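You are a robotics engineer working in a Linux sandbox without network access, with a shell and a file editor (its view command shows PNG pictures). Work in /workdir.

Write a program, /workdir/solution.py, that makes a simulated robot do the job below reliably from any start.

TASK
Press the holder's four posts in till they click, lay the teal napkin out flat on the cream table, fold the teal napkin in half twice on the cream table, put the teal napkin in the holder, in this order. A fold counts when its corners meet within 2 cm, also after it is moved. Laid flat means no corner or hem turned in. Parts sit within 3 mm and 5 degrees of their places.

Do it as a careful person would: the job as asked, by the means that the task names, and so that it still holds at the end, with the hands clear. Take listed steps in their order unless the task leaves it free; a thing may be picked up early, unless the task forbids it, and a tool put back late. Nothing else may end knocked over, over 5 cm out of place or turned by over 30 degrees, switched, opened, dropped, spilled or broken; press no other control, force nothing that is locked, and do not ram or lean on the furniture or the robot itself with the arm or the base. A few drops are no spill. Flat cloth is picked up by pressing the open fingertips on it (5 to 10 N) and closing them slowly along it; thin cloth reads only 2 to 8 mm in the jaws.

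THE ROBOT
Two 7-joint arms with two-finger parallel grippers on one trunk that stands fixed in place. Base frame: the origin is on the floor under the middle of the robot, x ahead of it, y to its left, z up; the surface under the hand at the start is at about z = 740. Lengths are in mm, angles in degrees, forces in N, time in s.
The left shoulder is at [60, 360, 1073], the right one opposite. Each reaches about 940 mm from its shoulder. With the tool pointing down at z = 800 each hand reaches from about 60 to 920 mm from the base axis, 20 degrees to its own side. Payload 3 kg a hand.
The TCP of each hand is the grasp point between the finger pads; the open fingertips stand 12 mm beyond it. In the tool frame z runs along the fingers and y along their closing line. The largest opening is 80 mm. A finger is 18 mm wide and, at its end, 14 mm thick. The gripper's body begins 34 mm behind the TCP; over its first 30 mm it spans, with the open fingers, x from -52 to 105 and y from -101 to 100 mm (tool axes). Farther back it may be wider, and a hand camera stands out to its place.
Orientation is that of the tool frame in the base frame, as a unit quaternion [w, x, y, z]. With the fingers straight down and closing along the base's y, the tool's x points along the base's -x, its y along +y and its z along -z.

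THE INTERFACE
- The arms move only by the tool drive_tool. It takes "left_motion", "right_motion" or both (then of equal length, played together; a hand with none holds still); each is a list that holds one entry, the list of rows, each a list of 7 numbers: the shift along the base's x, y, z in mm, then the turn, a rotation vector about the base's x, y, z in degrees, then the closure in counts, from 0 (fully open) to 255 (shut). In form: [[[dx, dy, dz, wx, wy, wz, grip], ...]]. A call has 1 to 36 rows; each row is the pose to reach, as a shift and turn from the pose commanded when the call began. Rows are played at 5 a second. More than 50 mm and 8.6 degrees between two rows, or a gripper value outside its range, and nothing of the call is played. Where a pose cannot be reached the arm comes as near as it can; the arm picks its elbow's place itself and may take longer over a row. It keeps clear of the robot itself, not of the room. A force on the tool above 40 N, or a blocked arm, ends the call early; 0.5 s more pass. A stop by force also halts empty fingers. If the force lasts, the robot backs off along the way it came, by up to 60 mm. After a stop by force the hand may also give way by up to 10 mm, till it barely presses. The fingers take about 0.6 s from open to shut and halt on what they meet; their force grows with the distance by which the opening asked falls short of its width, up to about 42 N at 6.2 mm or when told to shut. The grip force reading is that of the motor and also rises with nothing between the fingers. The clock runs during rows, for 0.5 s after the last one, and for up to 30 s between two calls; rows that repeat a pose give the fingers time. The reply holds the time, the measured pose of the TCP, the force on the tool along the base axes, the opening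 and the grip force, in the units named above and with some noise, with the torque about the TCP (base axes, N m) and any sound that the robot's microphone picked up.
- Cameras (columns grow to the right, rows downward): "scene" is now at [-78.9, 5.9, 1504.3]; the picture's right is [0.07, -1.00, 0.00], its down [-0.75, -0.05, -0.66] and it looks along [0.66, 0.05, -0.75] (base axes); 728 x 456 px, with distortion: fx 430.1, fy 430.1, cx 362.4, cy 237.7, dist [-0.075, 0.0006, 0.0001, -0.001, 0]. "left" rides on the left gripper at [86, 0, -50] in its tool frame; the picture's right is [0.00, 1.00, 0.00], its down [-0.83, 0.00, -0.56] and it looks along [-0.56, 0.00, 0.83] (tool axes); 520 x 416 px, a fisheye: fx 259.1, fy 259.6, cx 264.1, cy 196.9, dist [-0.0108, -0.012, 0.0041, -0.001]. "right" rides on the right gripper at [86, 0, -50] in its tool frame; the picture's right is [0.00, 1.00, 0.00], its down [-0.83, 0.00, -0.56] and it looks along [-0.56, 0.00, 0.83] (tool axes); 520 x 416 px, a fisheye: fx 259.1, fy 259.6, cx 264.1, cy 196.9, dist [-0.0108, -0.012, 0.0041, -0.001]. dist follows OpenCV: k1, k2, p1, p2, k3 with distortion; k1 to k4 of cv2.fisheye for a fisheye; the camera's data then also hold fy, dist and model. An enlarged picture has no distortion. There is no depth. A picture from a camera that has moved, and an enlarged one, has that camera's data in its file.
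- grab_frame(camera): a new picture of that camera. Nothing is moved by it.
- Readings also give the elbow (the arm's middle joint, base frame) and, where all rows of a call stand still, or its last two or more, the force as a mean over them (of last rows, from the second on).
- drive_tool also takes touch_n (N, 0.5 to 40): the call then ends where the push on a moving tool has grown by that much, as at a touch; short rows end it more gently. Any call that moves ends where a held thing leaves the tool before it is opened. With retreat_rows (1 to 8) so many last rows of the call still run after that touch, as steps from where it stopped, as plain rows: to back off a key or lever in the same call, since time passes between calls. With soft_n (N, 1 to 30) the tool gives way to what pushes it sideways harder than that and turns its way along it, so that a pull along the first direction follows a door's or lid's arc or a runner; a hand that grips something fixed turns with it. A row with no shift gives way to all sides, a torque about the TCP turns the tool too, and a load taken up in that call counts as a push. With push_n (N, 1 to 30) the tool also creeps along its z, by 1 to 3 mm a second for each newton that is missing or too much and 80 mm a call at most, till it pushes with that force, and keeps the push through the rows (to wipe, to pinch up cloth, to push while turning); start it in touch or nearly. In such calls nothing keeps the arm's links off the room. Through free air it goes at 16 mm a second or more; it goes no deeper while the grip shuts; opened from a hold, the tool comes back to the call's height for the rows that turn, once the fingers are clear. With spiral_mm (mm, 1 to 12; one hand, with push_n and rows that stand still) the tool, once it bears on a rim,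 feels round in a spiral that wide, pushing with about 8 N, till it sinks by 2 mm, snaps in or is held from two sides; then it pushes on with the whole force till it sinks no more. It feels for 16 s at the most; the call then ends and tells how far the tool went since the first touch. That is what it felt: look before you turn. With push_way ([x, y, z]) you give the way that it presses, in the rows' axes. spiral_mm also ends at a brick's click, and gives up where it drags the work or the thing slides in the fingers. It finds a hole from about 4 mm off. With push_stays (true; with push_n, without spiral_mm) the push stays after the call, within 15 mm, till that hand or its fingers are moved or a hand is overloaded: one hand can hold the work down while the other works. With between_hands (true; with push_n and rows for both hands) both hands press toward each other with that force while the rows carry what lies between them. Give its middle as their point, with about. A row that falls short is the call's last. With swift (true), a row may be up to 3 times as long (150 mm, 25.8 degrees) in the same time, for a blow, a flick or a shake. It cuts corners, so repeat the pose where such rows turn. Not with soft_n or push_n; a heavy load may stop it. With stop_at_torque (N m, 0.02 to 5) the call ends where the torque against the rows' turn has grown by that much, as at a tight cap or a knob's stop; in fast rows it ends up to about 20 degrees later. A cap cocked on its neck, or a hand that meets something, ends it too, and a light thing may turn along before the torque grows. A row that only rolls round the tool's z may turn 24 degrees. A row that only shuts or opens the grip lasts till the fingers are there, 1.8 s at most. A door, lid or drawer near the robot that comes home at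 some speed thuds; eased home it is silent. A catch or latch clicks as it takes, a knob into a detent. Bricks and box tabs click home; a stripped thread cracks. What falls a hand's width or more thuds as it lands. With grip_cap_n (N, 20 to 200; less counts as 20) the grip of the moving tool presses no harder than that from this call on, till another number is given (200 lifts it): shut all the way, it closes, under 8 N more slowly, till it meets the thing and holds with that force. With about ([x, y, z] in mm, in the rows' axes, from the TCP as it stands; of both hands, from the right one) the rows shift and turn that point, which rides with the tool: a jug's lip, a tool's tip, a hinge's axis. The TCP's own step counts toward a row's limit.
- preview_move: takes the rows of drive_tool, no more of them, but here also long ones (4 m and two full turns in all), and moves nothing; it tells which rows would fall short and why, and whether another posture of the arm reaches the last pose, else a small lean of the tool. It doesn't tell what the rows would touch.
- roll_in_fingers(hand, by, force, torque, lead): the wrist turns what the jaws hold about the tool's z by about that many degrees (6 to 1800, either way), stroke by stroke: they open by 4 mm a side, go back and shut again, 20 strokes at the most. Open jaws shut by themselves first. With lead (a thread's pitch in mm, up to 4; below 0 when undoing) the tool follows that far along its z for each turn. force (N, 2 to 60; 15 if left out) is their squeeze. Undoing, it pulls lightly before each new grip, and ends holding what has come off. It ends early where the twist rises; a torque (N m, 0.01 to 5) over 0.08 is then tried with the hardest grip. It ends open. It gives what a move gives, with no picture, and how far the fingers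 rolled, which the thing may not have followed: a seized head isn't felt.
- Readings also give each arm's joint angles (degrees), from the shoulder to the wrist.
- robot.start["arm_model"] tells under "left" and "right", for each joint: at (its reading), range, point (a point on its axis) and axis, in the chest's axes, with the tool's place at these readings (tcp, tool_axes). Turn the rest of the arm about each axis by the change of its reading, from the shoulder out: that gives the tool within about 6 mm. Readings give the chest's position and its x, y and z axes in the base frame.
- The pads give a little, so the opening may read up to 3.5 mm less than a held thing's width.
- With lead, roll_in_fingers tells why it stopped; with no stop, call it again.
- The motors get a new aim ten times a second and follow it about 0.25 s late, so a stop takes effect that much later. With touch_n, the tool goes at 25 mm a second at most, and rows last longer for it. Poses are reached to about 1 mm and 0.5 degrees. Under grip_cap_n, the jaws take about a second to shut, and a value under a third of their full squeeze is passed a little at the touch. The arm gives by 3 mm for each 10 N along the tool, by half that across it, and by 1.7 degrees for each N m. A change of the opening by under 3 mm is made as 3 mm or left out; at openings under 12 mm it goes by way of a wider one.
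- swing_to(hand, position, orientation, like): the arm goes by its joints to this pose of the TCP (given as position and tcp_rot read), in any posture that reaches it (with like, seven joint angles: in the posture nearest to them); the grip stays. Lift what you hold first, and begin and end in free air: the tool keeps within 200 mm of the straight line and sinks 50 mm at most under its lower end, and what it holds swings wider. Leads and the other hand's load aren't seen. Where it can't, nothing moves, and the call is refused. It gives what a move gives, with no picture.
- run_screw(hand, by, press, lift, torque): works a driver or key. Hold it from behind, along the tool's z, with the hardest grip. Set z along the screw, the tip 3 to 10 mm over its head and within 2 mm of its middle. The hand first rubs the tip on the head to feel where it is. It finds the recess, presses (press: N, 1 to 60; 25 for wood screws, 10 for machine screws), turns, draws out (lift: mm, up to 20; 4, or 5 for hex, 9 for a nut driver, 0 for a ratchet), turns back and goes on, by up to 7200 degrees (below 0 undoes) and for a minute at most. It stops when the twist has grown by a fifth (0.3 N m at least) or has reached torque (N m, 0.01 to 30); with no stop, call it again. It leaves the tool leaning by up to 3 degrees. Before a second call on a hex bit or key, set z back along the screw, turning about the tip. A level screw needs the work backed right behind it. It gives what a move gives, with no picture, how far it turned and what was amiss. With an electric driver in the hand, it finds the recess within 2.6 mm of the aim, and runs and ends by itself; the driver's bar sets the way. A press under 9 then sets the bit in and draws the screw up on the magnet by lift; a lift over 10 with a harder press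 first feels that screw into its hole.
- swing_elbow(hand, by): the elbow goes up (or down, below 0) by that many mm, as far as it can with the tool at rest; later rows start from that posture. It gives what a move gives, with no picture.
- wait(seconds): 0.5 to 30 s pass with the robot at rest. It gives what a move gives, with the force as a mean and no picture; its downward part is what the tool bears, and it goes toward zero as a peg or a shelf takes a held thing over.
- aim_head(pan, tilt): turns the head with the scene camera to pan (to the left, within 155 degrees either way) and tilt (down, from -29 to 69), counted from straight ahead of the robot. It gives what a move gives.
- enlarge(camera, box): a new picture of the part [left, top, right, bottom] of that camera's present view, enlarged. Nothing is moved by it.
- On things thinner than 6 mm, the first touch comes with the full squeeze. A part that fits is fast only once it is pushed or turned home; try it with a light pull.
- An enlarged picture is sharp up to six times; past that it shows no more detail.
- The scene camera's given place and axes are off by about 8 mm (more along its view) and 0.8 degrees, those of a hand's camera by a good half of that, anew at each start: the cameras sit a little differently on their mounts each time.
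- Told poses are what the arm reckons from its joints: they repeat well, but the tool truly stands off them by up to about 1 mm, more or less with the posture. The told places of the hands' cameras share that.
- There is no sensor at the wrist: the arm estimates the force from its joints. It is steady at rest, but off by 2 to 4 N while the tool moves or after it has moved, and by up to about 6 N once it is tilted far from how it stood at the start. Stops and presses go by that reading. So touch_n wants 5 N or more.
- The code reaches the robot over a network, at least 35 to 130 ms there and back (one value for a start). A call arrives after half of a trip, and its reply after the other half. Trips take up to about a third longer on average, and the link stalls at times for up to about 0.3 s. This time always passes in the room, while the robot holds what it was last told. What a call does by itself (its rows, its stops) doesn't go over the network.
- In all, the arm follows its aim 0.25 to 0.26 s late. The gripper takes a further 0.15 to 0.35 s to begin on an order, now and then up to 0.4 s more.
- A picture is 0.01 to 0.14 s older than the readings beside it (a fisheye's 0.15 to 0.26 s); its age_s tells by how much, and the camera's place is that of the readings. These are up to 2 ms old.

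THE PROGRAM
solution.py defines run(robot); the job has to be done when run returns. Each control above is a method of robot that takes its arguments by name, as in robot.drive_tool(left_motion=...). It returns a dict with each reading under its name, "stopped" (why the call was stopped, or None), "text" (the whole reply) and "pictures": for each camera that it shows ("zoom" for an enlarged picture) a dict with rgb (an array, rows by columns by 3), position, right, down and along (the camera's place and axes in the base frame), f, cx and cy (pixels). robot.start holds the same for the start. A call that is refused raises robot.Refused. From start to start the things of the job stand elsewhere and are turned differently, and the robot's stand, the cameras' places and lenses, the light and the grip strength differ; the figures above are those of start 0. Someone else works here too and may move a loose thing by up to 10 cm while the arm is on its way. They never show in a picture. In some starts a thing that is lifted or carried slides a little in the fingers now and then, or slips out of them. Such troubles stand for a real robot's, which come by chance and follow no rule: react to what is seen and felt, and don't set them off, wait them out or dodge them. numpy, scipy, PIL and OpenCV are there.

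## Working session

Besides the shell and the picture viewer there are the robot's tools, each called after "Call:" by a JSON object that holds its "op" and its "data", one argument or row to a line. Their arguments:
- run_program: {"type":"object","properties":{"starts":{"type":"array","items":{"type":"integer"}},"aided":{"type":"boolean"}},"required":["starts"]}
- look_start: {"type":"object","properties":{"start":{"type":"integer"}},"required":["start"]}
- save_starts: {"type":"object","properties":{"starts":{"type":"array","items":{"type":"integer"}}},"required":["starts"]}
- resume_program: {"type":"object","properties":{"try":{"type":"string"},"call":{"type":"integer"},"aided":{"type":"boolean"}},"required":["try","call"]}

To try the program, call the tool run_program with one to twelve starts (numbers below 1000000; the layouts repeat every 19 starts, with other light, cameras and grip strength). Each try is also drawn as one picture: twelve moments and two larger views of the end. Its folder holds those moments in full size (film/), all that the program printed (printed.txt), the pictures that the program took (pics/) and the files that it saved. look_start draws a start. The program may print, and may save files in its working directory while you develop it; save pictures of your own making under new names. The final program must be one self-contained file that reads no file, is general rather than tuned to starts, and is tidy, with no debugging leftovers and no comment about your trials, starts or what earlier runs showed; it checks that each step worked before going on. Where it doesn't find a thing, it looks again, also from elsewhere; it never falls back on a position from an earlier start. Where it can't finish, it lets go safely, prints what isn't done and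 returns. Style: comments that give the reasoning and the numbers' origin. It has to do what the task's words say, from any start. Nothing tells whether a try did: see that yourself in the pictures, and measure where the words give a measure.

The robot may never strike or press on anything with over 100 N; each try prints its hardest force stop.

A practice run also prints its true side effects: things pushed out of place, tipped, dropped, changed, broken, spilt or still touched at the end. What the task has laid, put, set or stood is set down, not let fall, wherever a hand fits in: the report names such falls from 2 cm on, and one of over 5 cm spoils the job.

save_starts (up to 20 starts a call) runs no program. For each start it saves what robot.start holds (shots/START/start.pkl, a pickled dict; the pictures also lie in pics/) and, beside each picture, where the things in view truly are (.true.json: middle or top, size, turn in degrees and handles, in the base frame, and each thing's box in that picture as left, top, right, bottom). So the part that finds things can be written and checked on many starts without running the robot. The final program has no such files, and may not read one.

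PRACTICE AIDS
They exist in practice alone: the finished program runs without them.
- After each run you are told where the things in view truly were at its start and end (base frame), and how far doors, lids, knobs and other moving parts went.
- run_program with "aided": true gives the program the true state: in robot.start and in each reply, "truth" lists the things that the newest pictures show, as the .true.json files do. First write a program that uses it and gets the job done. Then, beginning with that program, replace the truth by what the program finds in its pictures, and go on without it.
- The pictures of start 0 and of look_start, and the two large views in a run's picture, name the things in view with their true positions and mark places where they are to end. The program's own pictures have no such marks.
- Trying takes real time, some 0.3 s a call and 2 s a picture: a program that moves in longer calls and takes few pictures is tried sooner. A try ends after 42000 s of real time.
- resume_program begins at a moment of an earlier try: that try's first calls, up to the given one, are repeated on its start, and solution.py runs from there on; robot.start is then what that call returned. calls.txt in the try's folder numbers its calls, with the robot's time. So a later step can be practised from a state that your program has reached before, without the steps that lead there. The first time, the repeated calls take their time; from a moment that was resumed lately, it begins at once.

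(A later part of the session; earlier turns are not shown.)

View /workdir/v/a.png

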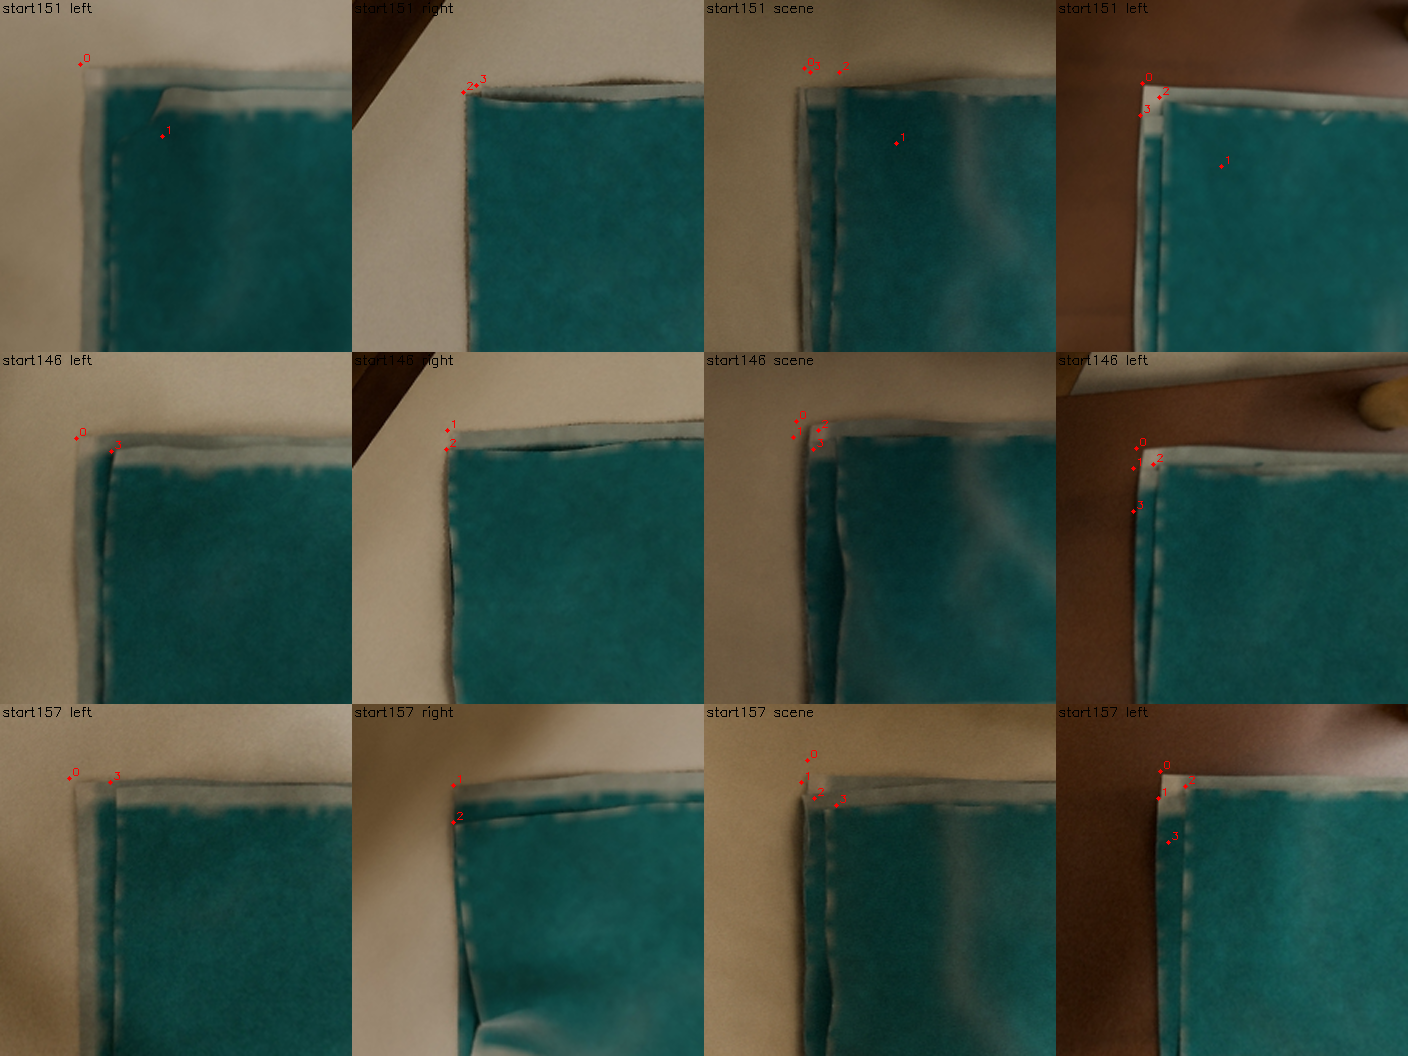

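```bash
cd /workdir; grep -v "# DEV$" src/f_cloth.py
```

```text
# ---- Handling cloth ----

PINCH_JAWS = 44.0           # narrower jaws raise no ridge in a cloth this stiff
PINCH_PUSH = 7.0            # the task gives 5 to 10 N
HEM_INSET, HEM_FOOT = 4.0, 12.5     # a hem is held so far in from it, with so much under the outer finger
TWO_LAYERS, FULL_JAWS = 2.05, 14.0   # a pinch of one layer reads 1.7 to 2 in the jaws, a ridge of several up to 12
ARM_GAP = 185.0             # arms that come closer dodge each other, the left elbow toward the wall
TOUCH_Z = TABLE_Z + TIP     # the TCP with the fingertips on the table
OVER_POSTS = 835.0          # the TCP with the fingertips 10 mm over a post
# A brush, as (way out from a corner's tip, fingertips over the table): high enough to turn a
# standing flap of 16 mm over by its tip, and then down on that flap.
BRUSH = ((-40, 6), (-12, 9), (12, 9), (12, 1))
LOOSE_JAWS = 18.0           # a standing crease then only leans on one finger
STEADY_REACH = 355.0        # with its wrist closer to the shoulder, an arm judders as it pushes
GLIDE_GAP, GLIDE_JAWS, GLIDE_PUSH = 240.0, 60.0, 5.0    # four fingertips in a row then span most of the napkin


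class Pinch:
    """Where open jaws come down on the cloth, and the angle across which they close; if `free`, others will do.

    The hand shifts by `sweep` as they close; at half the jaws' width one finger stands still and the other rakes.
    A pinch that has to be exact names the `corner` (place, way inward, way along) by which it is set.
    Of its `tilts`, those near `tilt` are the best. The wrist should keep its `bend`: nearly straight,
    the arm misjudges its push.
    """

    def __init__(self, place, angle, jaws=PINCH_JAWS, sweep=(0.0, 0.0), free=False, corner=None,
                 tilts=(0, 6, -6, 12, -15, 22, -28), tilt=0, push=PINCH_PUSH, bend=24.0):
        self.place, self.angle, self.jaws, self.free, self.tilt = np.array(place), angle, jaws, free, tilt
        self.sweep, self.corner, self.tilts, self.push, self.bend = np.array(sweep), corner, tilts, push, bend


def hem_pinch(corner, inward, along):
    """Rakes a single corner along its hem, so that no more than a short foot is left beyond the fingers."""
    return Pinch(corner + HEM_INSET * inward + (PINCH_JAWS / 2 + HEM_FOOT) * along, angle_of(inward),
                 sweep=PINCH_JAWS / 2 * along, corner=(corner, inward, along))


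def crease_pinches(rim, ahead):
    """Both hands' pinches on the line across the strip from that place on its hems; they lean apart to stand so close.

    Both layers buckle: the right fingers press on the first crease, and the left ones with their outer edges on the
    lower half's bare margin. From wider jaws the ridge comes flat-topped and falls over to one side.
    """
    return {hand: Pinch(rim - depth * left_of(ahead), angle_of(ahead) + 90, 47.0, tilts=tilts, tilt=tilts[0], push=9.0, bend=15.0)
            for hand, depth, tilts in (("left", 8, (18, 15, 11)), ("right", 167, (9, 12, 6, 2)))}


def arm_gap(poses):
    """The least distance between the middles of two arms, from above the hands to the elbows."""
    def line(hand, pose):
        wrist, z = wrist_of(hand, pose), pose.rot[:, 2]
        joints = np.array([pose.p - 150 * z, pose.p - WRIST_BACK * z, wrist, elbow_of(hand, wrist)])
        return np.linspace(joints[:-1], joints[1:], 12).reshape(-1, 3)

    return spatial.distance.cdist(*itertools.starmap(line, poses.items())).min() if len(poses) == 2 else np.inf


class Hold:
    """The hands that hold the cloth, moving as one body. Its angle is square to the line between them;
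    a single hand turns and leans with its arm."""

    def __init__(self, poses):
        places = [poses[hand].p[:2] for hand in HANDS if hand in poses]
        self.middle, self.gap = np.mean(places, 0), dist(places[0], places[-1])
        self.angle = wrap(angle_of(places[0] - places[-1]) - 90) if self.gap else bearing(*poses, self.middle)
        self.yaws = {hand: pose.yaw - self.angle for hand, pose in poses.items()}
        # Hands that stand close keep their lean along that line, which holds their wrists apart.
        self.splays = {hand: pose.lean @ heading(self.angle + 90) if 0 < self.gap < 220 else 0.0 for hand, pose in poses.items()}

    def poses(self, middle, z, angle=0.0, prefer=0.0):
        """The hands' poses there, leaning along that angle as nearly as preferred as their reach allows; or None."""
        angle = angle if self.gap else bearing(*self.yaws, middle)
        ahead = heading(angle)
        places = {hand: middle + SIDE[hand] * self.gap / 2 * left_of(ahead) for hand in self.yaws}
        # Where a wrist runs out of turn, it twists the cloth a little.
        yaws = {hand: np.clip(np.clip(yaw + angle, *(bearing(hand, places[hand]) + 0.99 * np.array(ROLL_RANGE[hand]))),
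                              yaw + angle - 20, yaw + angle + 20) for hand, yaw in self.yaws.items()}
        # The right hand may lean back some more, to keep its wrist off the left forearm.
        for lean, duck in itertools.product((0, 8, -8, 16, -16, 24, -24, 32, -32, 40, -40, 48, 56),
                                            (0, 8, 16, 24) if self.gap and angle < -20 else (0,)):
            poses = {hand: Pose(at(places[hand], z), yaws[hand],
                                (prefer + lean - duck * (hand == "right")) * ahead + self.splays[hand] * left_of(ahead))
                     for hand in places}
            if all(reaches(hand, pose) for hand, pose in poses.items()) and arm_gap(poses) >= ARM_GAP:
                return poses
        return None

    def lift_way(self, middle, z, angle=0.0):
        """Up by 200 mm at the most, and on in an even turn to that place."""
        low = min(z, TOUCH_Z + 200)
        return [self.poses(self.middle + t * (middle - self.middle), low + t * (z - low),
                           self.angle + t * (angle - self.angle)) for t in np.linspace(0, 1, 5)]


def shifted(poses, shifts):
    """The hands' poses, each shifted level. Hands that stand close keep their gap, or the arms would dodge each other."""
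    hold = Hold(poses)
    if 0 < hold.gap < 175:
        line = left_of(heading(hold.angle))
        mean = np.mean([shift @ line for shift in shifts.values()])
        shifts = {hand: shift + (mean - shift @ line) * line for hand, shift in shifts.items()}
    return {hand: pose.moved(at(shifts[hand], 0)) for hand, pose in poses.items()}


class Hands:
    """Pinches, carries and lets go of the napkin."""

    def __init__(self, room):
        self.room, self.rig = room, room.rig
        self.pinches = {}
        self.raked = {}     # to which side of its heading each hand has raked: 1, -1, or 0 for a plain pinch

    # -- planning --

    @staticmethod
    def apart(poses):
        """Whether the hands' bodies keep 8 mm between them, and the arms as much as the robot wants."""
        if arm_gap(poses) < ARM_GAP:
            return False
        body = np.vstack([np.reshape(np.meshgrid(*map(np.linspace, low, high, (4, 9, 3))), (3, -1)).T
                          for low, high in HAND_BOXES])
        return all(np.linalg.norm(own - np.clip(own, low, high), axis=1).min() > 8
                   for own in ((one.p + body @ one.rot.T - other.p) @ other.rot
                               for one, other in itertools.permutations(poses.values(), 2))
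                   for low, high in HAND_BOXES)

    def passable(self, way):
        """Whether shut hands may stand at each of a list of {hand: pose}."""
        return all(way) and all(all(self.room.clear(hand, pose, 0.0) for hand, pose in poses.items()) and self.apart(poses)
                                for poses in way)

    def stances(self, hand, pinch):
        """(cost, pose) of the best ways in which a hand can make that pinch."""
        out = []
        for turn in np.arange(-360, 361, 22.5 if pinch.free else 180):
            yaw = wrap(pinch.angle, 180) + turn
            poses = (tilted(at(pinch.place, self.room.level_at(pinch.place) + dip(tilt)), yaw, tilt) for tilt in pinch.tilts)
            poses = (pose for pose in poses if self.room.clear(hand, pose, pinch.jaws)
                     and wrist_bend(hand, pose) > pinch.bend * (1.0 if pinch.free else 0.75))
            out += [(0.3 * abs(wrap(turn, 90)) + abs(pose.tilt - pinch.tilt) ** 1.1 + 0.1 * abs(yaw - bearing(hand, pinch.place))
                     + 20 * (wrist_bend(hand, pose) < pinch.bend), pose)
                    for pose in itertools.islice(poses, 1 if pinch.free else None)]
        return sorted(out, key=lambda option: option[0])[:7 if pinch.free else None]

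    def approach(self, poses):
        """The way to over those poses; the wrists do their turning while the hands are still far apart."""
        def between(hand, along, turned):
            start, end = self.rig.pose(hand), poses[hand].at_height(TRAVEL_Z + 30)
            turn = start.blend(end, turned)
            return Pose(start.blend(end, along).p, turn.yaw, turn.lean)

        return [{hand: between(hand, *shares) for hand in poses} for shares in ((0.3, 0.5), (0.6, 1), (1, 1))]

    def plan(self, pinches, route):
        """The best poses for {hand: pinch} from which `route` finds the hold a clear way; or None."""
        options = itertools.product(*(self.stances(hand, pinch) for hand, pinch in pinches.items()))
        previews = 0
        for option in sorted(options, key=lambda option: sum(cost for cost, _ in option)):
            poses = {hand: pose for hand, (_, pose) in zip(pinches, option)}
            way = self.apart(poses) and route(Hold(poses))
            if way and self.passable(way):
                if self.rig.can_follow(self.approach(poses) + [poses] + way):
                    return poses
                previews += 1
                if previews == 3:
                    break
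        return None

    # -- moving --

    def holds(self, hand):
        return EMPTY_JAWS < self.rig.width(hand) < FULL_JAWS

    def poses(self, hands=None):
        return {hand: self.rig.pose(hand) for hand in hands or self.pinches}

    def shift(self, by, hands=None, **options):
        return self.rig.go({hand: pose.moved(by) for hand, pose in self.poses(hands).items()}, **options)

    def untwist(self):
        """Rows twist the left arm bit by bit, which would send its elbow to the wall; False if it stays twisted."""
        if "left" in self.pinches and self.rig.now["left_joint angles"][2] < -8:
            self.room.untwist(9.0)
        return abs(self.rig.now["left_joint angles"][2]) < 70

    def hover(self, pinches, poses):
        """Takes the open hands to over their poses; False if they didn't get there."""
        self.pinches = dict(pinches)
        jaws = max(pinch.jaws for pinch in pinches.values())
        way = self.approach(poses)
        self.rig.follow({h: [stop[h] for stop in way] + [pose.at_height(TRAVEL_Z)] for h, pose in poses.items()},
                        speed=225, opening=jaws, rest=1)
        self.untwist()
        return all(dist(self.rig.pose(h).p, pose.at_height(TRAVEL_Z).p) < 8 for h, pose in poses.items())

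    def descend(self, poses, jaws=None):
        """Comes down to those poses; from a post's height on by touch, since things may have been moved."""
        self.rig.go({h: pose.at_height(max(min(self.rig.pose(h).p[2], OVER_POSTS), pose.p[2] + 20)) for h, pose in poses.items()},
                    speed=150, opening=jaws)
        self.rig.go(poses, speed=40, touch_n=12)

    def press(self, force, hands):
        """Lets the hands creep down till they push with that force."""
        for _ in range(5):
            self.rig.play({h: [(self.rig.pose(h), self.rig.opening[h])] * 5 for h in hands}, push_n=force, push_way=STRAIGHT_DOWN)
            if min(self.rig.force(hand)[2] for hand in hands) > 0.7 * force:
                break

    def work_jaws(self, opening, shifts, push=0.0):
        """Takes the jaws evenly to an opening while each hand of {hand: shift} shifts level, with that push if any.

        A fingertip that moves on the bare table may judder, which reads as a push and ends the call; then it goes on.
        """
        starts, done = {hand: self.rig.opening[hand] for hand in shifts}, dict.fromkeys(shifts, 0.0)

        def row(hand, pose, t):
            return pose.moved(at((t - done[hand]) * shifts[hand], 0)), starts[hand] + t * (opening - starts[hand])

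        for _ in range(5):
            rows = max(2, math.ceil(10 * (1 - min(done.values()))))
            steps = {h: [row(h, pose, t) for t in [*np.linspace(done[h], 1, rows + 1)[1:], 1, 1]]
                     for h, pose in self.poses(shifts).items()}
            if not self.rig.play(steps, **(dict(push_n=push, push_way=STRAIGHT_DOWN) if push else {}))["stopped"]:
                break
            for hand in shifts:
                done[hand] = np.clip((self.rig.width(hand) - starts[hand]) / (opening - starts[hand]), 0, 1)
                self.rig.opening[hand] = self.rig.width(hand) if self.rig.width(hand) > 12 else opening
            if push:
                self.press(push, shifts)

    def pinch(self, poses, jaws=None):
        """From above, presses the fingers on the cloth, closes them and lifts a little; True if all hold."""
        pinches = {hand: self.pinches[hand] for hand in poses}
        self.raked.update({h: round(unit(pinches[h].sweep) @ heading(pose.yaw + 90)) for h, pose in poses.items()})
        self.descend({h: pose.moved(10 * UP) for h, pose in poses.items()}, jaws)
        push = max(pinch.push for pinch in pinches.values())
        self.press(min(push, PINCH_PUSH), poses)
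        if push > PINCH_PUSH:   # in two stages, since the hand creeps the faster the more is missing
            self.press(push, poses)
        self.work_jaws(0.0, {h: pinch.sweep for h, pinch in pinches.items()}, push)
        self.rig.go({h: Pose(self.rig.pose(h).p + 20 * UP, pose.yaw, pose.lean) for h, pose in poses.items()}, speed=60)
        return all(map(self.holds, poses))

    def unpinch(self, poses):
        """Undoes a pinch made at those poses: opening under a push draws the ridge flat again."""
        self.descend({h: pose.moved(at(self.pinches[h].sweep, 10)) for h, pose in poses.items()})
        self.press(GLIDE_PUSH, poses)
        self.work_jaws(max(pinch.jaws for pinch in self.pinches.values()) + 16, {h: -self.pinches[h].sweep for h in poses}, GLIDE_PUSH)
        self.rise()

    def carry(self, way, speed, rest=1):
        """Takes the hands through a list of {hand: pose}; True if they get to its end and still hold.

        A call also ends early where a part of the cloth slips or an elbow has to dodge, so it goes on from there.
        """
        way = list(filter(None, way))
        for _ in range(4 if way else 0):
            way = [self.poses()] + way
            reply = self.rig.follow({h: [poses[h] for poses in way[1:]] for h in self.pinches}, speed, rest=rest)
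            now = self.poses()
            if all(dist(now[h].p, way[-1][h].p) < 8 for h in now) or not all(map(self.holds, now)):
                return all(map(self.holds, now))
            leg = np.argmin([sum(dist(a[h].p, now[h].p) + dist(now[h].p, b[h].p) - dist(a[h].p, b[h].p) for h in now)
                             for a, b in zip(way, way[1:])])
            if "blocked" in str(reply["stopped"]) or max(np.linalg.norm(self.rig.force(hand)) for hand in now) > 25:
                self.rig.go({h: pose.blend(way[leg][h], 40 / max(dist(pose.p, way[leg][h].p), 40)) for h, pose in now.items()})
                self.room.mind_elbow("left")
                break
            way = way[leg + 1:]
        return False

    def fling(self, way):
        """Comes to rest at the first of a list of {hand: pose} and goes through the others in one row each."""
        if not (all(way) and self.carry(way[:1], 150, rest=6)):
            return False
        rows = {hand: [pose] for hand, pose in self.poses().items()}
        for (hand, poses), (last, stop) in itertools.product(rows.items(), zip(way, way[1:])):
            turn = math.hypot(stop[hand].yaw - poses[-1].yaw, dist(stop[hand].lean, poses[-1].lean))
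            turned = poses[-1].blend(stop[hand], 22 / max(turn, 22))       # a swift row may turn by 25 degrees
            poses.append(Pose(poses[-1].p + stop[hand].p - last[hand].p, turned.yaw, turned.lean))
        self.rig.play({h: [(pose, self.rig.opening[h]) for pose in poses[1:]] for h, poses in rows.items()}, swift=True)
        return all(map(self.holds, rows))

    def draw_taut(self, most, ease):
        """Parts the hands slowly till the cloth pulls, and eases off, or till they are `most` apart."""
        hold = Hold(self.poses())

        def part(by, **options):
            way = at(left_of(heading(hold.angle)) * by / 2, 0)
            return self.rig.go({h: pose.moved(SIDE[h] * way) for h, pose in self.poses().items()}, **options)

        if len(self.pinches) == 2 and hold.gap < most and part(most - hold.gap, speed=14, touch_n=6)["stopped"]:
            part(-ease, speed=40)

    def set_down(self):
        """Where a carry has ended early, one hand keeps the cloth and takes it down to the middle of the lane."""
        high = [h for h, pose in self.poses().items() if self.holds(h) and pose.p[2] > self.room.level_at(pose.p) + TIP + 40]
        if high:
            hand = max(high, key=HANDS.index)
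            if self.pinches.pop(OTHER[hand], None):
                self.rig.set_jaws([OTHER[hand]], PINCH_JAWS)
                self.room.park([OTHER[hand]])
            spot = np.array([self.room.table[0] - 20, self.room.lane])
            goal = self.room.pose_at(hand, at(within_reach(hand, spot, 730.0), OVER_POSTS))
            self.room.travel(hand, goal, TOUCH_Z + 250, speed=150)
            self.descend({hand: goal.at_height(self.room.level_at(goal.p) + TIP + 14)})

    def rise(self):
        self.shift(40 * UP, speed=70)
        self.rig.go({h: pose.at_height(max(pose.p[2], TRAVEL_Z + 55)) for h, pose in self.poses().items()})

    def let_go(self, way=-1):
        """Opens the jaws and rises. After a rake the finger that stood still does so again; with `way` 1, the other."""
        self.set_down()
        jaws = min(FULL_OPEN, 14 + max(pinch.jaws for pinch in self.pinches.values()))
        self.work_jaws(jaws, {h: way * self.raked[h] * jaws / 2 * heading(pose.yaw + 90) for h, pose in self.poses().items()})
        self.rise()

    def loosen(self):
        """Draws the rear fingers back from a laid fold's crease."""
        self.shift(at(-LOOSE_JAWS / 3 * heading(Hold(self.poses()).angle), 0), opening=LOOSE_JAWS, rest=8)

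    def tighten(self):
        """Takes that crease again; True if both hands hold."""
        self.shift(at(LOOSE_JAWS / 3 * heading(Hold(self.poses()).angle), 0), opening=0.0, rest=5)
        return all(map(self.holds, HANDS))

    def iron_out(self):
        """From 30 mm up, lays a hem down and draws its corners out under the outer fingers.

        Those feet hang 22 mm deep; from there on the hands come down inward, so they trail and cannot tuck under.
        The fingers pause where the pinched ridge is just drawn flat, since a crease gives slowly.
        """
        line, inward, flat, clear = left_of(heading(Hold(self.poses()).angle)), 17.0, PINCH_JAWS - 6, PINCH_JAWS + HEM_FOOT + 2
        self.rig.follow({h: [pose.moved(at(-SIDE[h] * by * line, 0)).at_height(TOUCH_Z + z) for by, z in ((0, 23), (12, 15), (inward, 4))]
                         for h, pose in self.poses().items()}, speed=40)
        self.press(4.0, HANDS)
        self.work_jaws(flat, {h: SIDE[h] * (inward + flat / 2) * line for h in HANDS}, 4.0)
        self.press(4.0, HANDS)
        self.work_jaws(clear, {h: SIDE[h] * (clear - flat) / 2 * line for h in HANDS}, 4.0)
        self.rise()

    def heap_aside(self, outline, avoid):
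        """Lifts the napkin by a pinch near its middle, but off the places to avoid, and heaps it on open table."""
        spot = self.room.open_spot(130.0)

        def route(hold):
            return [hold.poses(place, TOUCH_Z + z) for place, z in
                    ((hold.middle, 150), (hold.middle, 350), (spot - [50, 0], 350), (spot, 150), (spot + [40, 0], 25))]

        places = [place for place in Chart(outline.middle, 120.0, 20.0).grid(0)[..., :2].reshape(-1, 2)
                  if outline.depth(place) > 20 and all(dist(place, other) > 45 for other in avoid)]
        for place, hand in itertools.product(sorted(places, key=lambda place: dist(place, outline.middle)), HANDS):
            pinches = {hand: Pinch(place, 0, 56.0, free=True)}
            poses = self.plan(pinches, route)
            if poses:
                if self.hover(pinches, poses) and self.pinch(poses):
                    self.carry(route(Hold(self.poses())), 120)
                return self.let_go()

    def glide_way(self, stops):
        """The list of {hand: pose} as the middle between the hands goes through those (x, y, angle); or None."""
        stops, ways = np.vstack([np.linspace(a, b, 4) for a, b in zip(stops, stops[1:])]), []
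        for hand in HANDS:
            options = ([tilted(at(placed((0, SIDE[hand] * GLIDE_GAP / 2), stop), TABLE_Z + dip(tilt)), stop[2], tilt) for stop in stops]
                       for tilt in (0, -8, 8, -16, 16, -24, -30))
            options = (way for way in options
                       if all(self.room.clear(hand, pose, GLIDE_JAWS) and wrist_bend(hand, pose) > 22 for pose in way))
            ways.append(max(options, default=[], key=lambda way: min(
                STEADY_REACH, *(dist(wrist_of(hand, pose)[:2], SHOULDER[hand][:2]) for pose in way))))
        return [dict(zip(HANDS, poses)) for poses in zip(*ways)] or None

    def glide(self, way):
        """From just above, presses the open fingers on the lying cloth and slides it along that way; this leaves no crease."""
        self.rig.go({hand: pose.moved(40 * UP) for hand, pose in way[0].items()}, speed=150)
        self.descend({hand: pose.moved(10 * UP) for hand, pose in way[0].items()})
        for _ in range(4):      # a judder ends the call; it goes on from the next stop
            self.press(GLIDE_PUSH, HANDS)
            self.rig.follow({hand: [poses[hand].at_height(pose.p[2]) for poses in way[1:]] for hand, pose in self.poses().items()},
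                            speed=55, rest=2, push_n=GLIDE_PUSH, push_way=STRAIGHT_DOWN)
            way = way[np.argmin([dist(poses["left"].p, self.rig.pose("left").p) for poses in way]):]
            if len(way) == 1:
                break
        self.shift(40 * UP, speed=100)

    def stroke(self, place, out):
        """(hand, pose to look from, poses of a brush outward over a corner), if possible with those poses clear; or None.

        The camera stands over the cloth, since from outside a flap that stands up would look like the point.
        """
        strokes = []
        for hand, tilt, turn in itertools.product(HANDS, (0, 12, -15, 22, -28), range(-180, 181, 15)):
            yaw = bearing(hand, place) + turn
            cost = abs(tilt) + 0.05 * abs(turn) - 10 * SIDE[hand] * out[1] - 60 * min(heading(yaw) @ out, 0.3)
            strokes.append((cost, hand, yaw, tilt))
        for brushing, (_, hand, yaw, tilt) in itertools.product((True, False), sorted(strokes)):
            way = [tilted(at(place + step * out, TABLE_Z + dip(tilt) + gap), yaw, tilt) for step, gap in BRUSH]
            lookout = tilted(at(place - 70 * out + (50 - 2.8 * tilt) * heading(yaw), TRAVEL_Z), yaw, tilt)
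            poses = [lookout, way[0], way[-1]] if brushing else [lookout]
            if (all(self.room.clear(hand, pose, 0.0) for pose in poses)
                    and all(reaches(hand, pose.at_height(TRAVEL_Z + 55)) for pose in poses[:2])):
                return hand, lookout, way
        return None

    def lookout(self, place, out):
        """(hand, pose) from which a camera looks straight down on a corner, so no layer hides another by its height; or None."""
        pose = Pose(at(place - 75 * out, self.room.level_at(place) + 160), angle_of(-out))
        hands = [hand for hand in HANDS if self.room.clear(hand, pose, 0.0)]
        return hands and (max(hands, key=lambda hand: wrist_bend(hand, pose)), pose)

    def brush(self, hand, way):
        """Makes that stroke with shut fingers, and rests on the corner, since a crease gives slowly."""
        self.descend({hand: way[0]}, 0.0)
        self.rig.follow({hand: way[1:]}, speed=25, rest=8, touch_n=12)
        self.shift(25 * UP, [hand], speed=80)
```

```bash
cd /workdir; cat > /tmp/sk.py <<'E'
import numpy as np
A=np.load('/tmp/lat.npy')[18:]; A=A[(np.abs(A[:,10:])<24).all(1)]; print(len(A))
rng=np.random.default_rng(0)
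def P(cols,d,r,s):
    L=np.concatenate([np.zeros((len(A),1,2)),A[:,cols].reshape(-1,3,2)],1)
    L=L+np.array([[0,0],[0,d],[s,r],[s,r-d]]); L=L[None]+N
    D=np.linalg.norm(L[:,:,:,None]-L[:,:,None],axis=-1).max((2,3)); return (D>19.9).mean()
N=rng.normal(0,1.5,(400,len(A),4,2))
for s in (0,2):
  for r in (-2,0,2,4):
    print('s',s,'r',r,' '.join('d%d %.3f/%.3f'%(d,P(slice(4,10),d,r,s),P(slice(10,16),d,r,s)) for d in (0,1,2,3,4,5)))
E
python3 /tmp/sk.py
cat > /tmp/dg.py <<'E'
import sys,pickle,cv2,glob,numpy as np
sys.path.insert(0,'/tmp')
from off import m
D=[]
for f in sorted(glob.glob('runs/1[56]*_start*/seen.pkl')):
    try: S=pickle.load(open(f,'rb'))
    except Exception: continue
    for i,s in enumerate(S):
        if s['tag']!='match' or 'out' not in s or s['camera']=='scene' or s['level']!=740 or not s['truth']: continue
        p=dict(s['picture'],rgb=cv2.imdecode(s['picture']['rgb'],1)); v=m.View(p,s['mount'])
        out=s['out']; a,b=(m.heading(m.angle_of(out)+t) for t in (135,-135))
        g=m.level_grid(s['place'],a,b,(-35,75),(-35,75),s['level'])
        C=np.array(s['truth']['own_corners']); near=[c for c in C if m.dist(c[:2],s['place'])<90]
        if len(near)!=2: continue
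        light=v.sample(g,cv2.GaussianBlur(np.log(v.rgb.astype(np.float32).mean(2)+4),(0,0),0.5))
        D.append(dict(run=f.split('/')[1],i=i,light=light,teal=m.teal_in(v,s['cream'],g),rgb=np.clip(v.sample(g,v.rgb.astype(np.float32)),0,255).astype(np.uint8),true=m.dist(*near),meas=m.corner_spread(v,s['cream'],s['place'],out,s['level']),C=[((c[:2]-g[0,0,:2])@a*2,(c[:2]-g[0,0,:2])@b*2,c[2]) for c in near],cam=s['camera'],s=s))
pickle.dump(D,open('/tmp/dg.pkl','wb')); print(len(D))
for d in D:
    if d['true']>18 and d['meas']<19: print(d['run'],d['cam'],round(d['true']),round(d['meas']))
E
time python3 /tmp/dg.py
```

```text
27
s 0 r -2 d0 0.086/0.151 d1 0.088/0.133 d2 0.101/0.133 d3 0.130/0.156 d4 0.175/0.194 d5 0.246/0.251
s 0 r 0 d0 0.080/0.137 d1 0.074/0.111 d2 0.082/0.100 d3 0.099/0.112 d4 0.128/0.137 d5 0.171/0.174
s 0 r 2 d0 0.090/0.135 d1 0.078/0.104 d2 0.077/0.087 d3 0.084/0.091 d4 0.105/0.109 d5 0.140/0.137
s 0 r 4 d0 0.119/0.161 d1 0.100/0.115 d2 0.092/0.090 d3 0.090/0.086 d4 0.100/0.098 d5 0.124/0.122
s 2 r -2 d0 0.059/0.156 d1 0.067/0.141 d2 0.088/0.146 d3 0.126/0.174 d4 0.179/0.212 d5 0.257/0.271
s 2 r 0 d0 0.046/0.140 d1 0.046/0.114 d2 0.056/0.105 d3 0.078/0.119 d4 0.116/0.148 d5 0.168/0.187
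s 2 r 2 d0 0.046/0.142 d1 0.040/0.108 d2 0.044/0.090 d3 0.057/0.093 d4 0.081/0.113 d5 0.121/0.144
s 2 r 4 d0 0.066/0.170 d1 0.053/0.124 d2 0.048/0.095 d3 0.054/0.089 d4 0.069/0.099 d5 0.097/0.125
116
161_start125 left 23 5
161_start125 left 24 3
161_start131 right 18 17
161_start133 right 25 15
162_start136 right 20 17
162_start137 left 23 19
162_start145 right 20 15
163_start151 left 34 7
real	0m8.262s
user	0m7.055s
sys	0m1.207s
```

```bash
cd /workdir; cat > /tmp/sk2.py <<'E'
import numpy as np
A=np.load('/tmp/lat.npy')[18:]; A=A[(np.abs(A[:,10:])<24).all(1)]
rng=np.random.default_rng(0); K=600
N=rng.normal(0,1.7,(2,K,len(A),4,2)); E=rng.normal(0,1,(4,K,len(A))); N1=rng.normal(0,1.5,(K,len(A),2,2))
def mx(L): return np.linalg.norm(L[:,:,:,None]-L[:,:,None],axis=-1).max((2,3))
def st(cols,d,r,s,k):
    L=np.concatenate([np.zeros((len(A),1,2)),A[:,cols].reshape(-1,3,2)],1)
    L=(L+np.array([[0,0],[0,d],[s,r],[s,r-d]]))[None]+N[k]
    P=[L[:,:,3]]+[np.take_along_axis(L,(L@[-np.cos(a),np.sin(a)]).argmax(2)[...,None,None],2)[:,:,0] for a in np.radians([27,45,63])]
    return mx(L),mx(np.stack(P,2))
for gate in (19,17,15):
  for r in (0,3):
    o=[]
    for d in (0,2,3,4,5,6):
        F=np.linalg.norm(A[:,:4].reshape(-1,2,2)+[[0,d],[0,-d]]+N1,axis=-1); ok1=(F[...,0]+2.5*E[0]<19)&(F[...,1]+2.5*E[1]<19)
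        t2,m2=st(slice(4,10),d,r,0,0); t,mm=st(slice(10,16),d,r,0,1)
        ok=ok1&(m2+3*E[2]<19)&(mm-1+2*E[3]<gate)
        o.append('d%d %.2f/%.3f'%(d,ok.mean(),(ok&(t>20)).sum()/ok.sum()))
    print('gate',gate,'r',r,'  '.join(o))
E
python3 /tmp/sk2.py; grep -h -A1 "#loaded" runs/16[123]_start*/log.txt | grep -v "^--" | cut -c1-100 | paste - - | head -40
```

```text
gate 19 r 0 d0 0.90/0.131  d2 0.84/0.075  d3 0.78/0.063  d4 0.70/0.055  d5 0.62/0.051  d6 0.52/0.055
gate 19 r 3 d0 0.91/0.143  d2 0.87/0.067  d3 0.82/0.050  d4 0.76/0.039  d5 0.69/0.031  d6 0.61/0.028
gate 17 r 0 d0 0.86/0.128  d2 0.78/0.065  d3 0.72/0.047  d4 0.64/0.034  d5 0.55/0.028  d6 0.46/0.029
gate 17 r 3 d0 0.88/0.143  d2 0.82/0.062  d3 0.77/0.040  d4 0.71/0.025  d5 0.65/0.016  d6 0.57/0.011
gate 15 r 0 d0 0.79/0.126  d2 0.70/0.058  d3 0.64/0.038  d4 0.56/0.024  d5 0.48/0.018  d6 0.39/0.016
gate 15 r 3 d0 0.82/0.147  d2 0.76/0.059  d3 0.71/0.036  d4 0.66/0.019  d5 0.59/0.010  d6 0.51/0.005
  #loaded max 10 [[-1, 10, 1], [0, 0, 0], [3, 6, 5], [-3, 3, 1]]	  match right 7 [[0, 0], [4, 4], [7, -3]]
  #loaded max 11 [[1, 6, 5], [0, 0, 0], [-3, 10, 1], [-5, 4, 6]]	  match left 6 [[0, 0], [5, 4], [6, -2]]
  #loaded max 11 [[0, 0, 0], [3, -4, 6], [-4, 1, 2], [-4, 2, 1]]	  match left 10 [[0, 0], [7, 6], [7, 7]]
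  #loaded max 9 [[-1, 2, 2], [-2, 1, 1], [0, 0, 0], [6, -3, 0]]	  match right 2 [[0, 0], [1, -1], [-1, -2]]
  #loaded max 12 [[0, 0, 0], [-3, -7, 3], [4, -8, 4], [8, -8, 0]]	  match left 9 [[0, 0], [5, 8], [8, 1]]
  #loaded max 16 [[0, 1, 1], [0, 0, 0], [9, 2, 0], [11, -9, 8]]	  match left 14 [[0, 0], [11, 9], [11, 8]]
  #loaded max 8 [[-3, 2, 3], [-7, 3, 2], [-4, 3, 1], [0, 0, 0]]	  match right 4 [[0, 0], [4, 1], [0, 1]]
  #loaded max 16 [[0, 0, 0], [2, -4, 7], [0, 12, 3], [0, 8, 0]]	  match left 15 true 16
  #loaded max 14 [[0, 0, 0], [-6, 4, 0], [-7, 10, 4], [-6, -4, 5]]	SEE run #108 [559.  68.  -3.] 194 186 fill 0.953 cell [0.0, 0.0, 0.1] area 34 C 1 | open 0.26 top 75
  #loaded max 17 [[0, 0, 0], [1, -17, 0], [4, -5, 5], [-1, -4, 3]]	  match left 2 true 17
  #loaded max 18 [[0, 0, 0], [-2, -9, 1], [15, -3, 5], [13, -7, 0]]	  match left 15 true 18
  #loaded max 12 [[4, 0, 5], [0, 0, 0], [0, 9, 0], [-2, 0, 7]]	  match left 12 true 12
  #loaded max 12 [[5, 9, 5], [0, 0, 0], [0, 12, 1], [0, 9, 2]]	  match left 9 true 12
  #loaded max 10 [[0, 0, 0], [-2, -7, 6], [-4, 1, 2], [-5, 2, 1]]	  match left 9 true 10
  #loaded max 10 [[-6, 8, 2], [-5, 6, 3], [0, 7, 4], [0, 0, 0]]	  match left 2 true 10
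  #loaded max 17 [[-10, 5, 5], [0, 0, 0], [0, 2, 0], [6, -2, 8]]	  match left 18 true 17
  #loaded max 33 [[0, 0, 0], [-14, -7, 10], [-26, -8, 0], [-29, -16, 0]]	SEE run #80 [556. 128.   0.] 190 188 fill 0.882 cell [0.0, 0.0, 0.43] area 32 C 3 | open 0.25 top 76
  #loaded max 20 [[0, 0, 0], [-1, -6, 1], [5, -5, 2], [-2, -20, 0]]	  match left 4 true 20
  #loaded max 18 [[4, 0, 12], [0, 0, 0], [-4, 8, 1], [-7, -10, 2]]	  match left 13 true 18
  #loaded max 20 [[0, 0, 0], [-2, -6, 2], [5, -10, 2], [-2, -20, 0]]	  match left 9 true 20
  #loaded max 16 [[5, 1, 5], [0, 0, 0], [1, 3, 0], [-2, -13, 0]]	  match left 5 true 16
  #loaded max 36 [[0, 0, 0], [26, -25, 1], [6, -4, 1], [0, -10, 1]]	  match left 6 true 36
  #loaded max 4 [[0, -1, 2], [-4, 0, 1], [0, 0, 0], [-1, -3, 0]]	  match left 5 true 4
  #loaded max 14 [[0, 0, 0], [-3, 6, 1], [-5, 6, 4], [2, -6, 6]]	  match left 15 true 14
  #loaded max 17 [[-14, -2, 3], [-2, -14, 4], [0, 0, 0], [-10, -3, 0]]	  match left 16 true 17
  #loaded max 9 [[1, 6, 2], [0, 0, 0], [-3, 9, 0], [-4, 5, 2]]	  match left 4 true 9
  #loaded max 22 [[0, 0, 0], [-1, -8, 0], [7, -5, 4], [1, -22, 0]]	  match left 4 true 22
```

```bash
cd /workdir; cat > /tmp/dg2.py <<'E'
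import sys,pickle,cv2,numpy as np
sys.path.insert(0,'/tmp')
from off import m
from scipy import ndimage
D=pickle.load(open('/tmp/dg.pkl','rb'))
sel=[d for d in D if d['true']>21]
sel.sort(key=lambda d:d['meas']); T=[]
for d in sel[:15]:
    im=np.clip(d['rgb'][40:190,40:190].astype(float)*1.5,0,255).astype(np.uint8); im=cv2.resize(im,None,fx=2,fy=2,interpolation=cv2.INTER_CUBIC)
    for r,c,z in d['C']: cv2.circle(im,(int((c-40)*2),int((r-40)*2)),2,(255,0,0),-1)
    cv2.putText(im,f"{d['run'][9:]} {d['cam'][0]} t{d['true']:.0f} m{min(d['meas'],99):.0f}",(2,12),0,.45,(0,0,0)); T.append(im)
while len(T)%5: T.append(T[0]*0)
cv2.imwrite('v/a.png',np.vstack([np.hstack(T[i:i+5]) for i in range(0,len(T),5)])[...,::-1])
E
python3 /tmp/dg2.py
```

```text
(no output)
```

View /workdir/v/a.png

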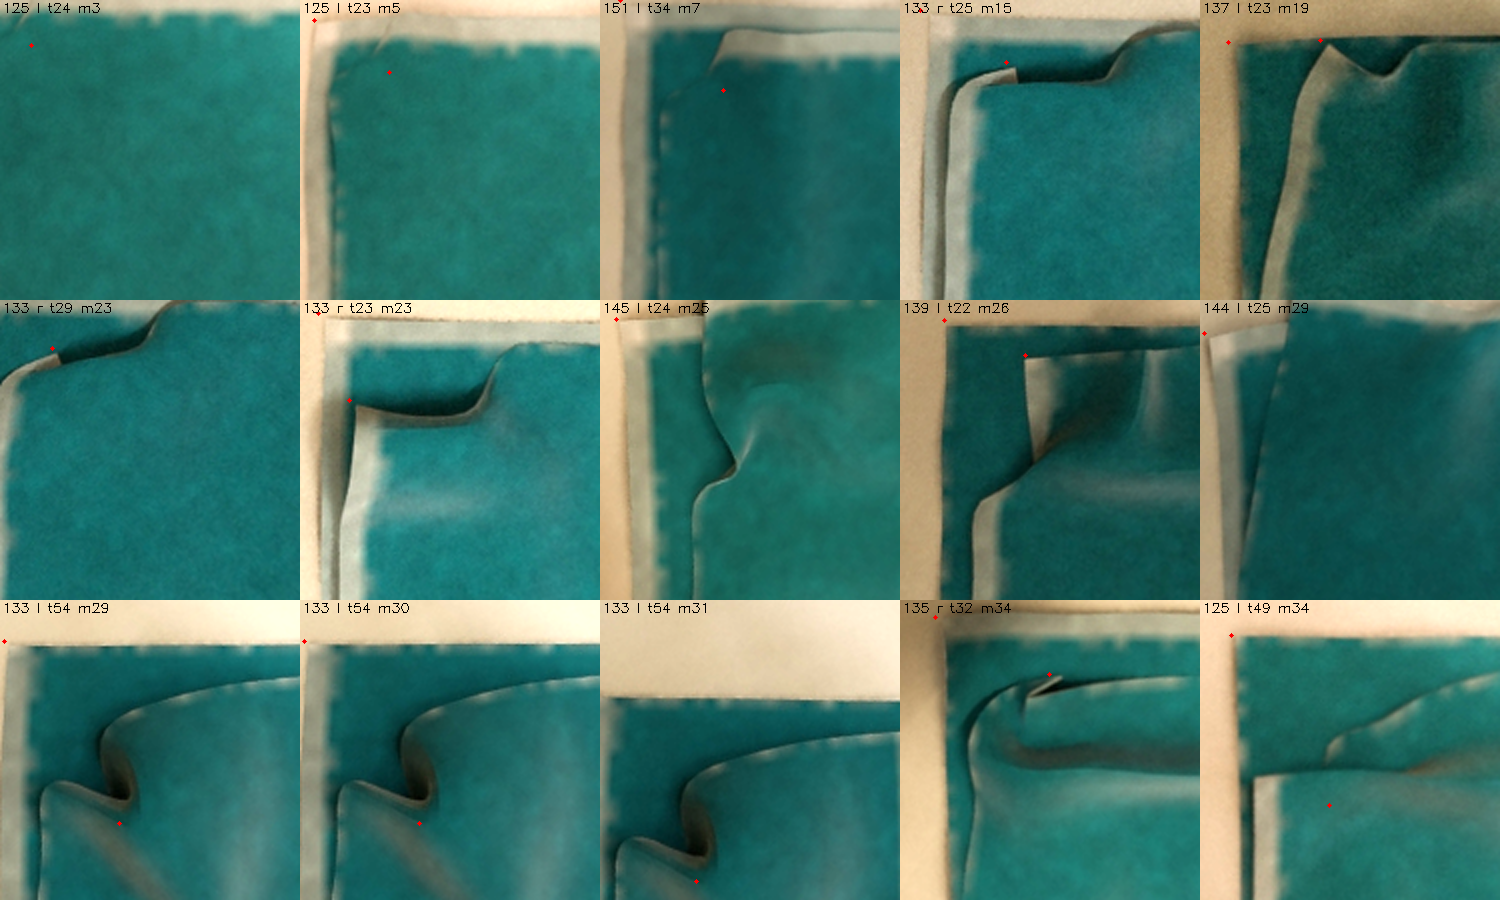

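```bash
cd /workdir; cat > /tmp/dg3.py <<'E'
import sys,pickle,cv2,numpy as np
sys.path.insert(0,'/tmp')
from off import m
from scipy import ndimage
D=pickle.load(open('/tmp/dg.pkl','rb')); D=[d for d in D if d['meas']<19]
R=[]
for d in D:
    s=d['s']; v=m.View(dict(s['picture'],rgb=cv2.imdecode(s['picture']['rgb'],1)),s['mount'])
    L=np.log(v.rgb.astype(np.float32).mean(2)+4); o={}
    for turn in (-10,-5,0,5,10):
        inw=-m.heading(m.angle_of(s['out'])+turn)
        g=m.level_grid(s['place'],inw,m.left_of(inw),(-12,30),(-18,18),s['level']); l=v.sample(g,L)
        for sg in (1.2,1.8):
            c=ndimage.gaussian_filter(l,(sg,2),order=(2,0))
            for n in (25,37):
              for q in (30,50):
                r=ndimage.percentile_filter(c,q,size=(1,n))[:,n//2:-(n//2)]
                k=(sg,n,q); val=r.max()
                if val>o.get(k,(0,))[0]: o[k]=(val,val/np.median(abs(c)),turn,np.unravel_index(r.argmax(),r.shape)[0]/2-12)
    R.append(o)
for k in R[0]:
  for j in (0,1):
    order=np.argsort([-o[k][j] for o in R])[:8]
    print(k,j,' '.join('%s%s:%.1f%s'%(D[i]['run'][9:],D[i]['cam'][0],R[i][k][j]*(1000 if j==0 else 1),'*' if D[i]['true']>21 else '') for i in order),'| med %.1f'%(np.median([o[k][j] for o in R])*(1000 if j==0 else 1)),'| pos',['%.1f'%(o[k][j]*(1000 if j==0 else 1)) for o,d in zip(R,D) if d['true']>21])
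pickle.dump(R,open('/tmp/dg3.pkl','wb')); print(len(D))
E
time python3 /tmp/dg3.py
```

```text
(1.2, 25, 30) 0 127r:244.4 137l:165.1* 133r:120.6* 145r:119.2 136r:38.4 128r:32.4 147r:31.8 128r:31.8 | med 16.3 | pos ['18.8', '7.1', '120.6', '165.1', '23.6']
(1.2, 25, 30) 1 127r:46.8 145r:33.9 137l:26.3* 133r:23.0* 131l:8.1 128r:7.4 128r:7.2 136r:6.9 | med 3.6 | pos ['6.2', '2.7', '23.0', '26.3', '6.0']
(1.2, 25, 50) 0 127r:297.1 137l:197.8* 133r:193.2* 145r:134.5 148r:66.7 128r:60.3 128r:56.5 147r:50.1 | med 27.4 | pos ['26.8', '9.6', '193.2', '197.8', '45.6']
(1.2, 25, 50) 1 127r:52.6 145r:38.3 133r:36.8* 137l:31.5* 128r:13.4 131l:13.2 128r:13.2 148r:12.7 | med 6.2 | pos ['8.8', '3.6', '36.8', '31.5', '11.6']
(1.2, 37, 30) 0 127r:235.8 137l:88.3* 136r:21.0 125l:17.6* 128l:16.9 142l:16.8 131l:16.1 131l:15.7 | med 9.9 | pos ['17.6', '5.2', '15.4', '88.3', '11.2']
(1.2, 37, 30) 1 127r:45.1 137l:14.1* 125l:5.6* 142l:4.7 131l:4.5 145r:4.4 131l:4.2 131l:3.9 | med 2.2 | pos ['5.6', '2.0', '2.9', '14.1', '2.9']
(1.2, 37, 50) 0 127r:243.9 137l:153.4* 133r:113.5* 145r:97.6 136r:36.8 147r:31.6 129l:29.7 148r:27.1 | med 18.4 | pos ['22.1', '7.1', '113.5', '153.4', '16.7']
(1.2, 37, 50) 1 127r:46.7 145r:27.8 137l:24.5* 133r:21.6* 125l:7.1* 136r:6.6 131l:6.4 149r:6.2 | med 4.1 | pos ['7.1', '2.7', '21.6', '24.5', '4.2']
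(1.8, 25, 30) 0 127r:196.4 137l:87.1* 133r:82.7* 145r:61.9 136r:28.3 128r:26.8 148r:26.7 128r:26.1 | med 11.9 | pos ['15.0', '3.2', '82.7', '87.1', '20.8']
(1.8, 25, 30) 1 127r:33.7 145r:22.3 133r:20.4* 137l:18.3* 128r:9.1 128r:8.8 131l:7.6 125l:7.5* | med 3.6 | pos ['7.5', '2.0', '20.4', '18.3', '6.9']
(1.8, 25, 50) 0 127r:220.4 133r:103.5* 137l:100.0* 145r:84.9 148r:44.2 136r:40.9 131r:38.9 147r:38.2 | med 20.0 | pos ['18.2', '7.9', '103.5', '100.0', '31.7']
(1.8, 25, 50) 1 127r:37.8 145r:30.6 133r:25.1* 137l:21.0* 128r:12.9 149r:12.7 147r:12.4 128r:11.7 | med 6.4 | pos ['9.0', '5.0', '25.1', '21.0', '10.5']
(1.8, 37, 30) 0 127r:140.2 137l:62.1* 145r:31.5 133r:24.4* 136r:17.5 128r:14.4 128l:13.4 128r:12.8 | med 7.2 | pos ['9.9', '2.3', '24.4', '62.1', '6.9']
(1.8, 37, 30) 1 127r:24.1 137l:13.1* 145r:11.4 133r:6.0* 125l:4.9* 128r:4.9 128r:4.4 136r:4.2 | med 2.0 | pos ['4.9', '1.5', '6.0', '13.1', '2.3']
(1.8, 37, 50) 0 127r:190.2 133r:82.4* 137l:80.1* 145r:60.9 128r:26.8 148r:26.3 136r:25.5 129l:21.5 | med 13.6 | pos ['12.8', '3.4', '82.4', '80.1', '18.8']
(1.8, 37, 50) 1 127r:32.7 145r:22.0 133r:20.3* 137l:16.8* 128r:9.1 131l:8.1 131l:7.8 131l:7.4 | med 4.0 | pos ['6.4', '2.1', '20.3', '16.8', '6.2']
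93
real	0m7.522s
user	0m7.641s
sys	0m0.076s
```

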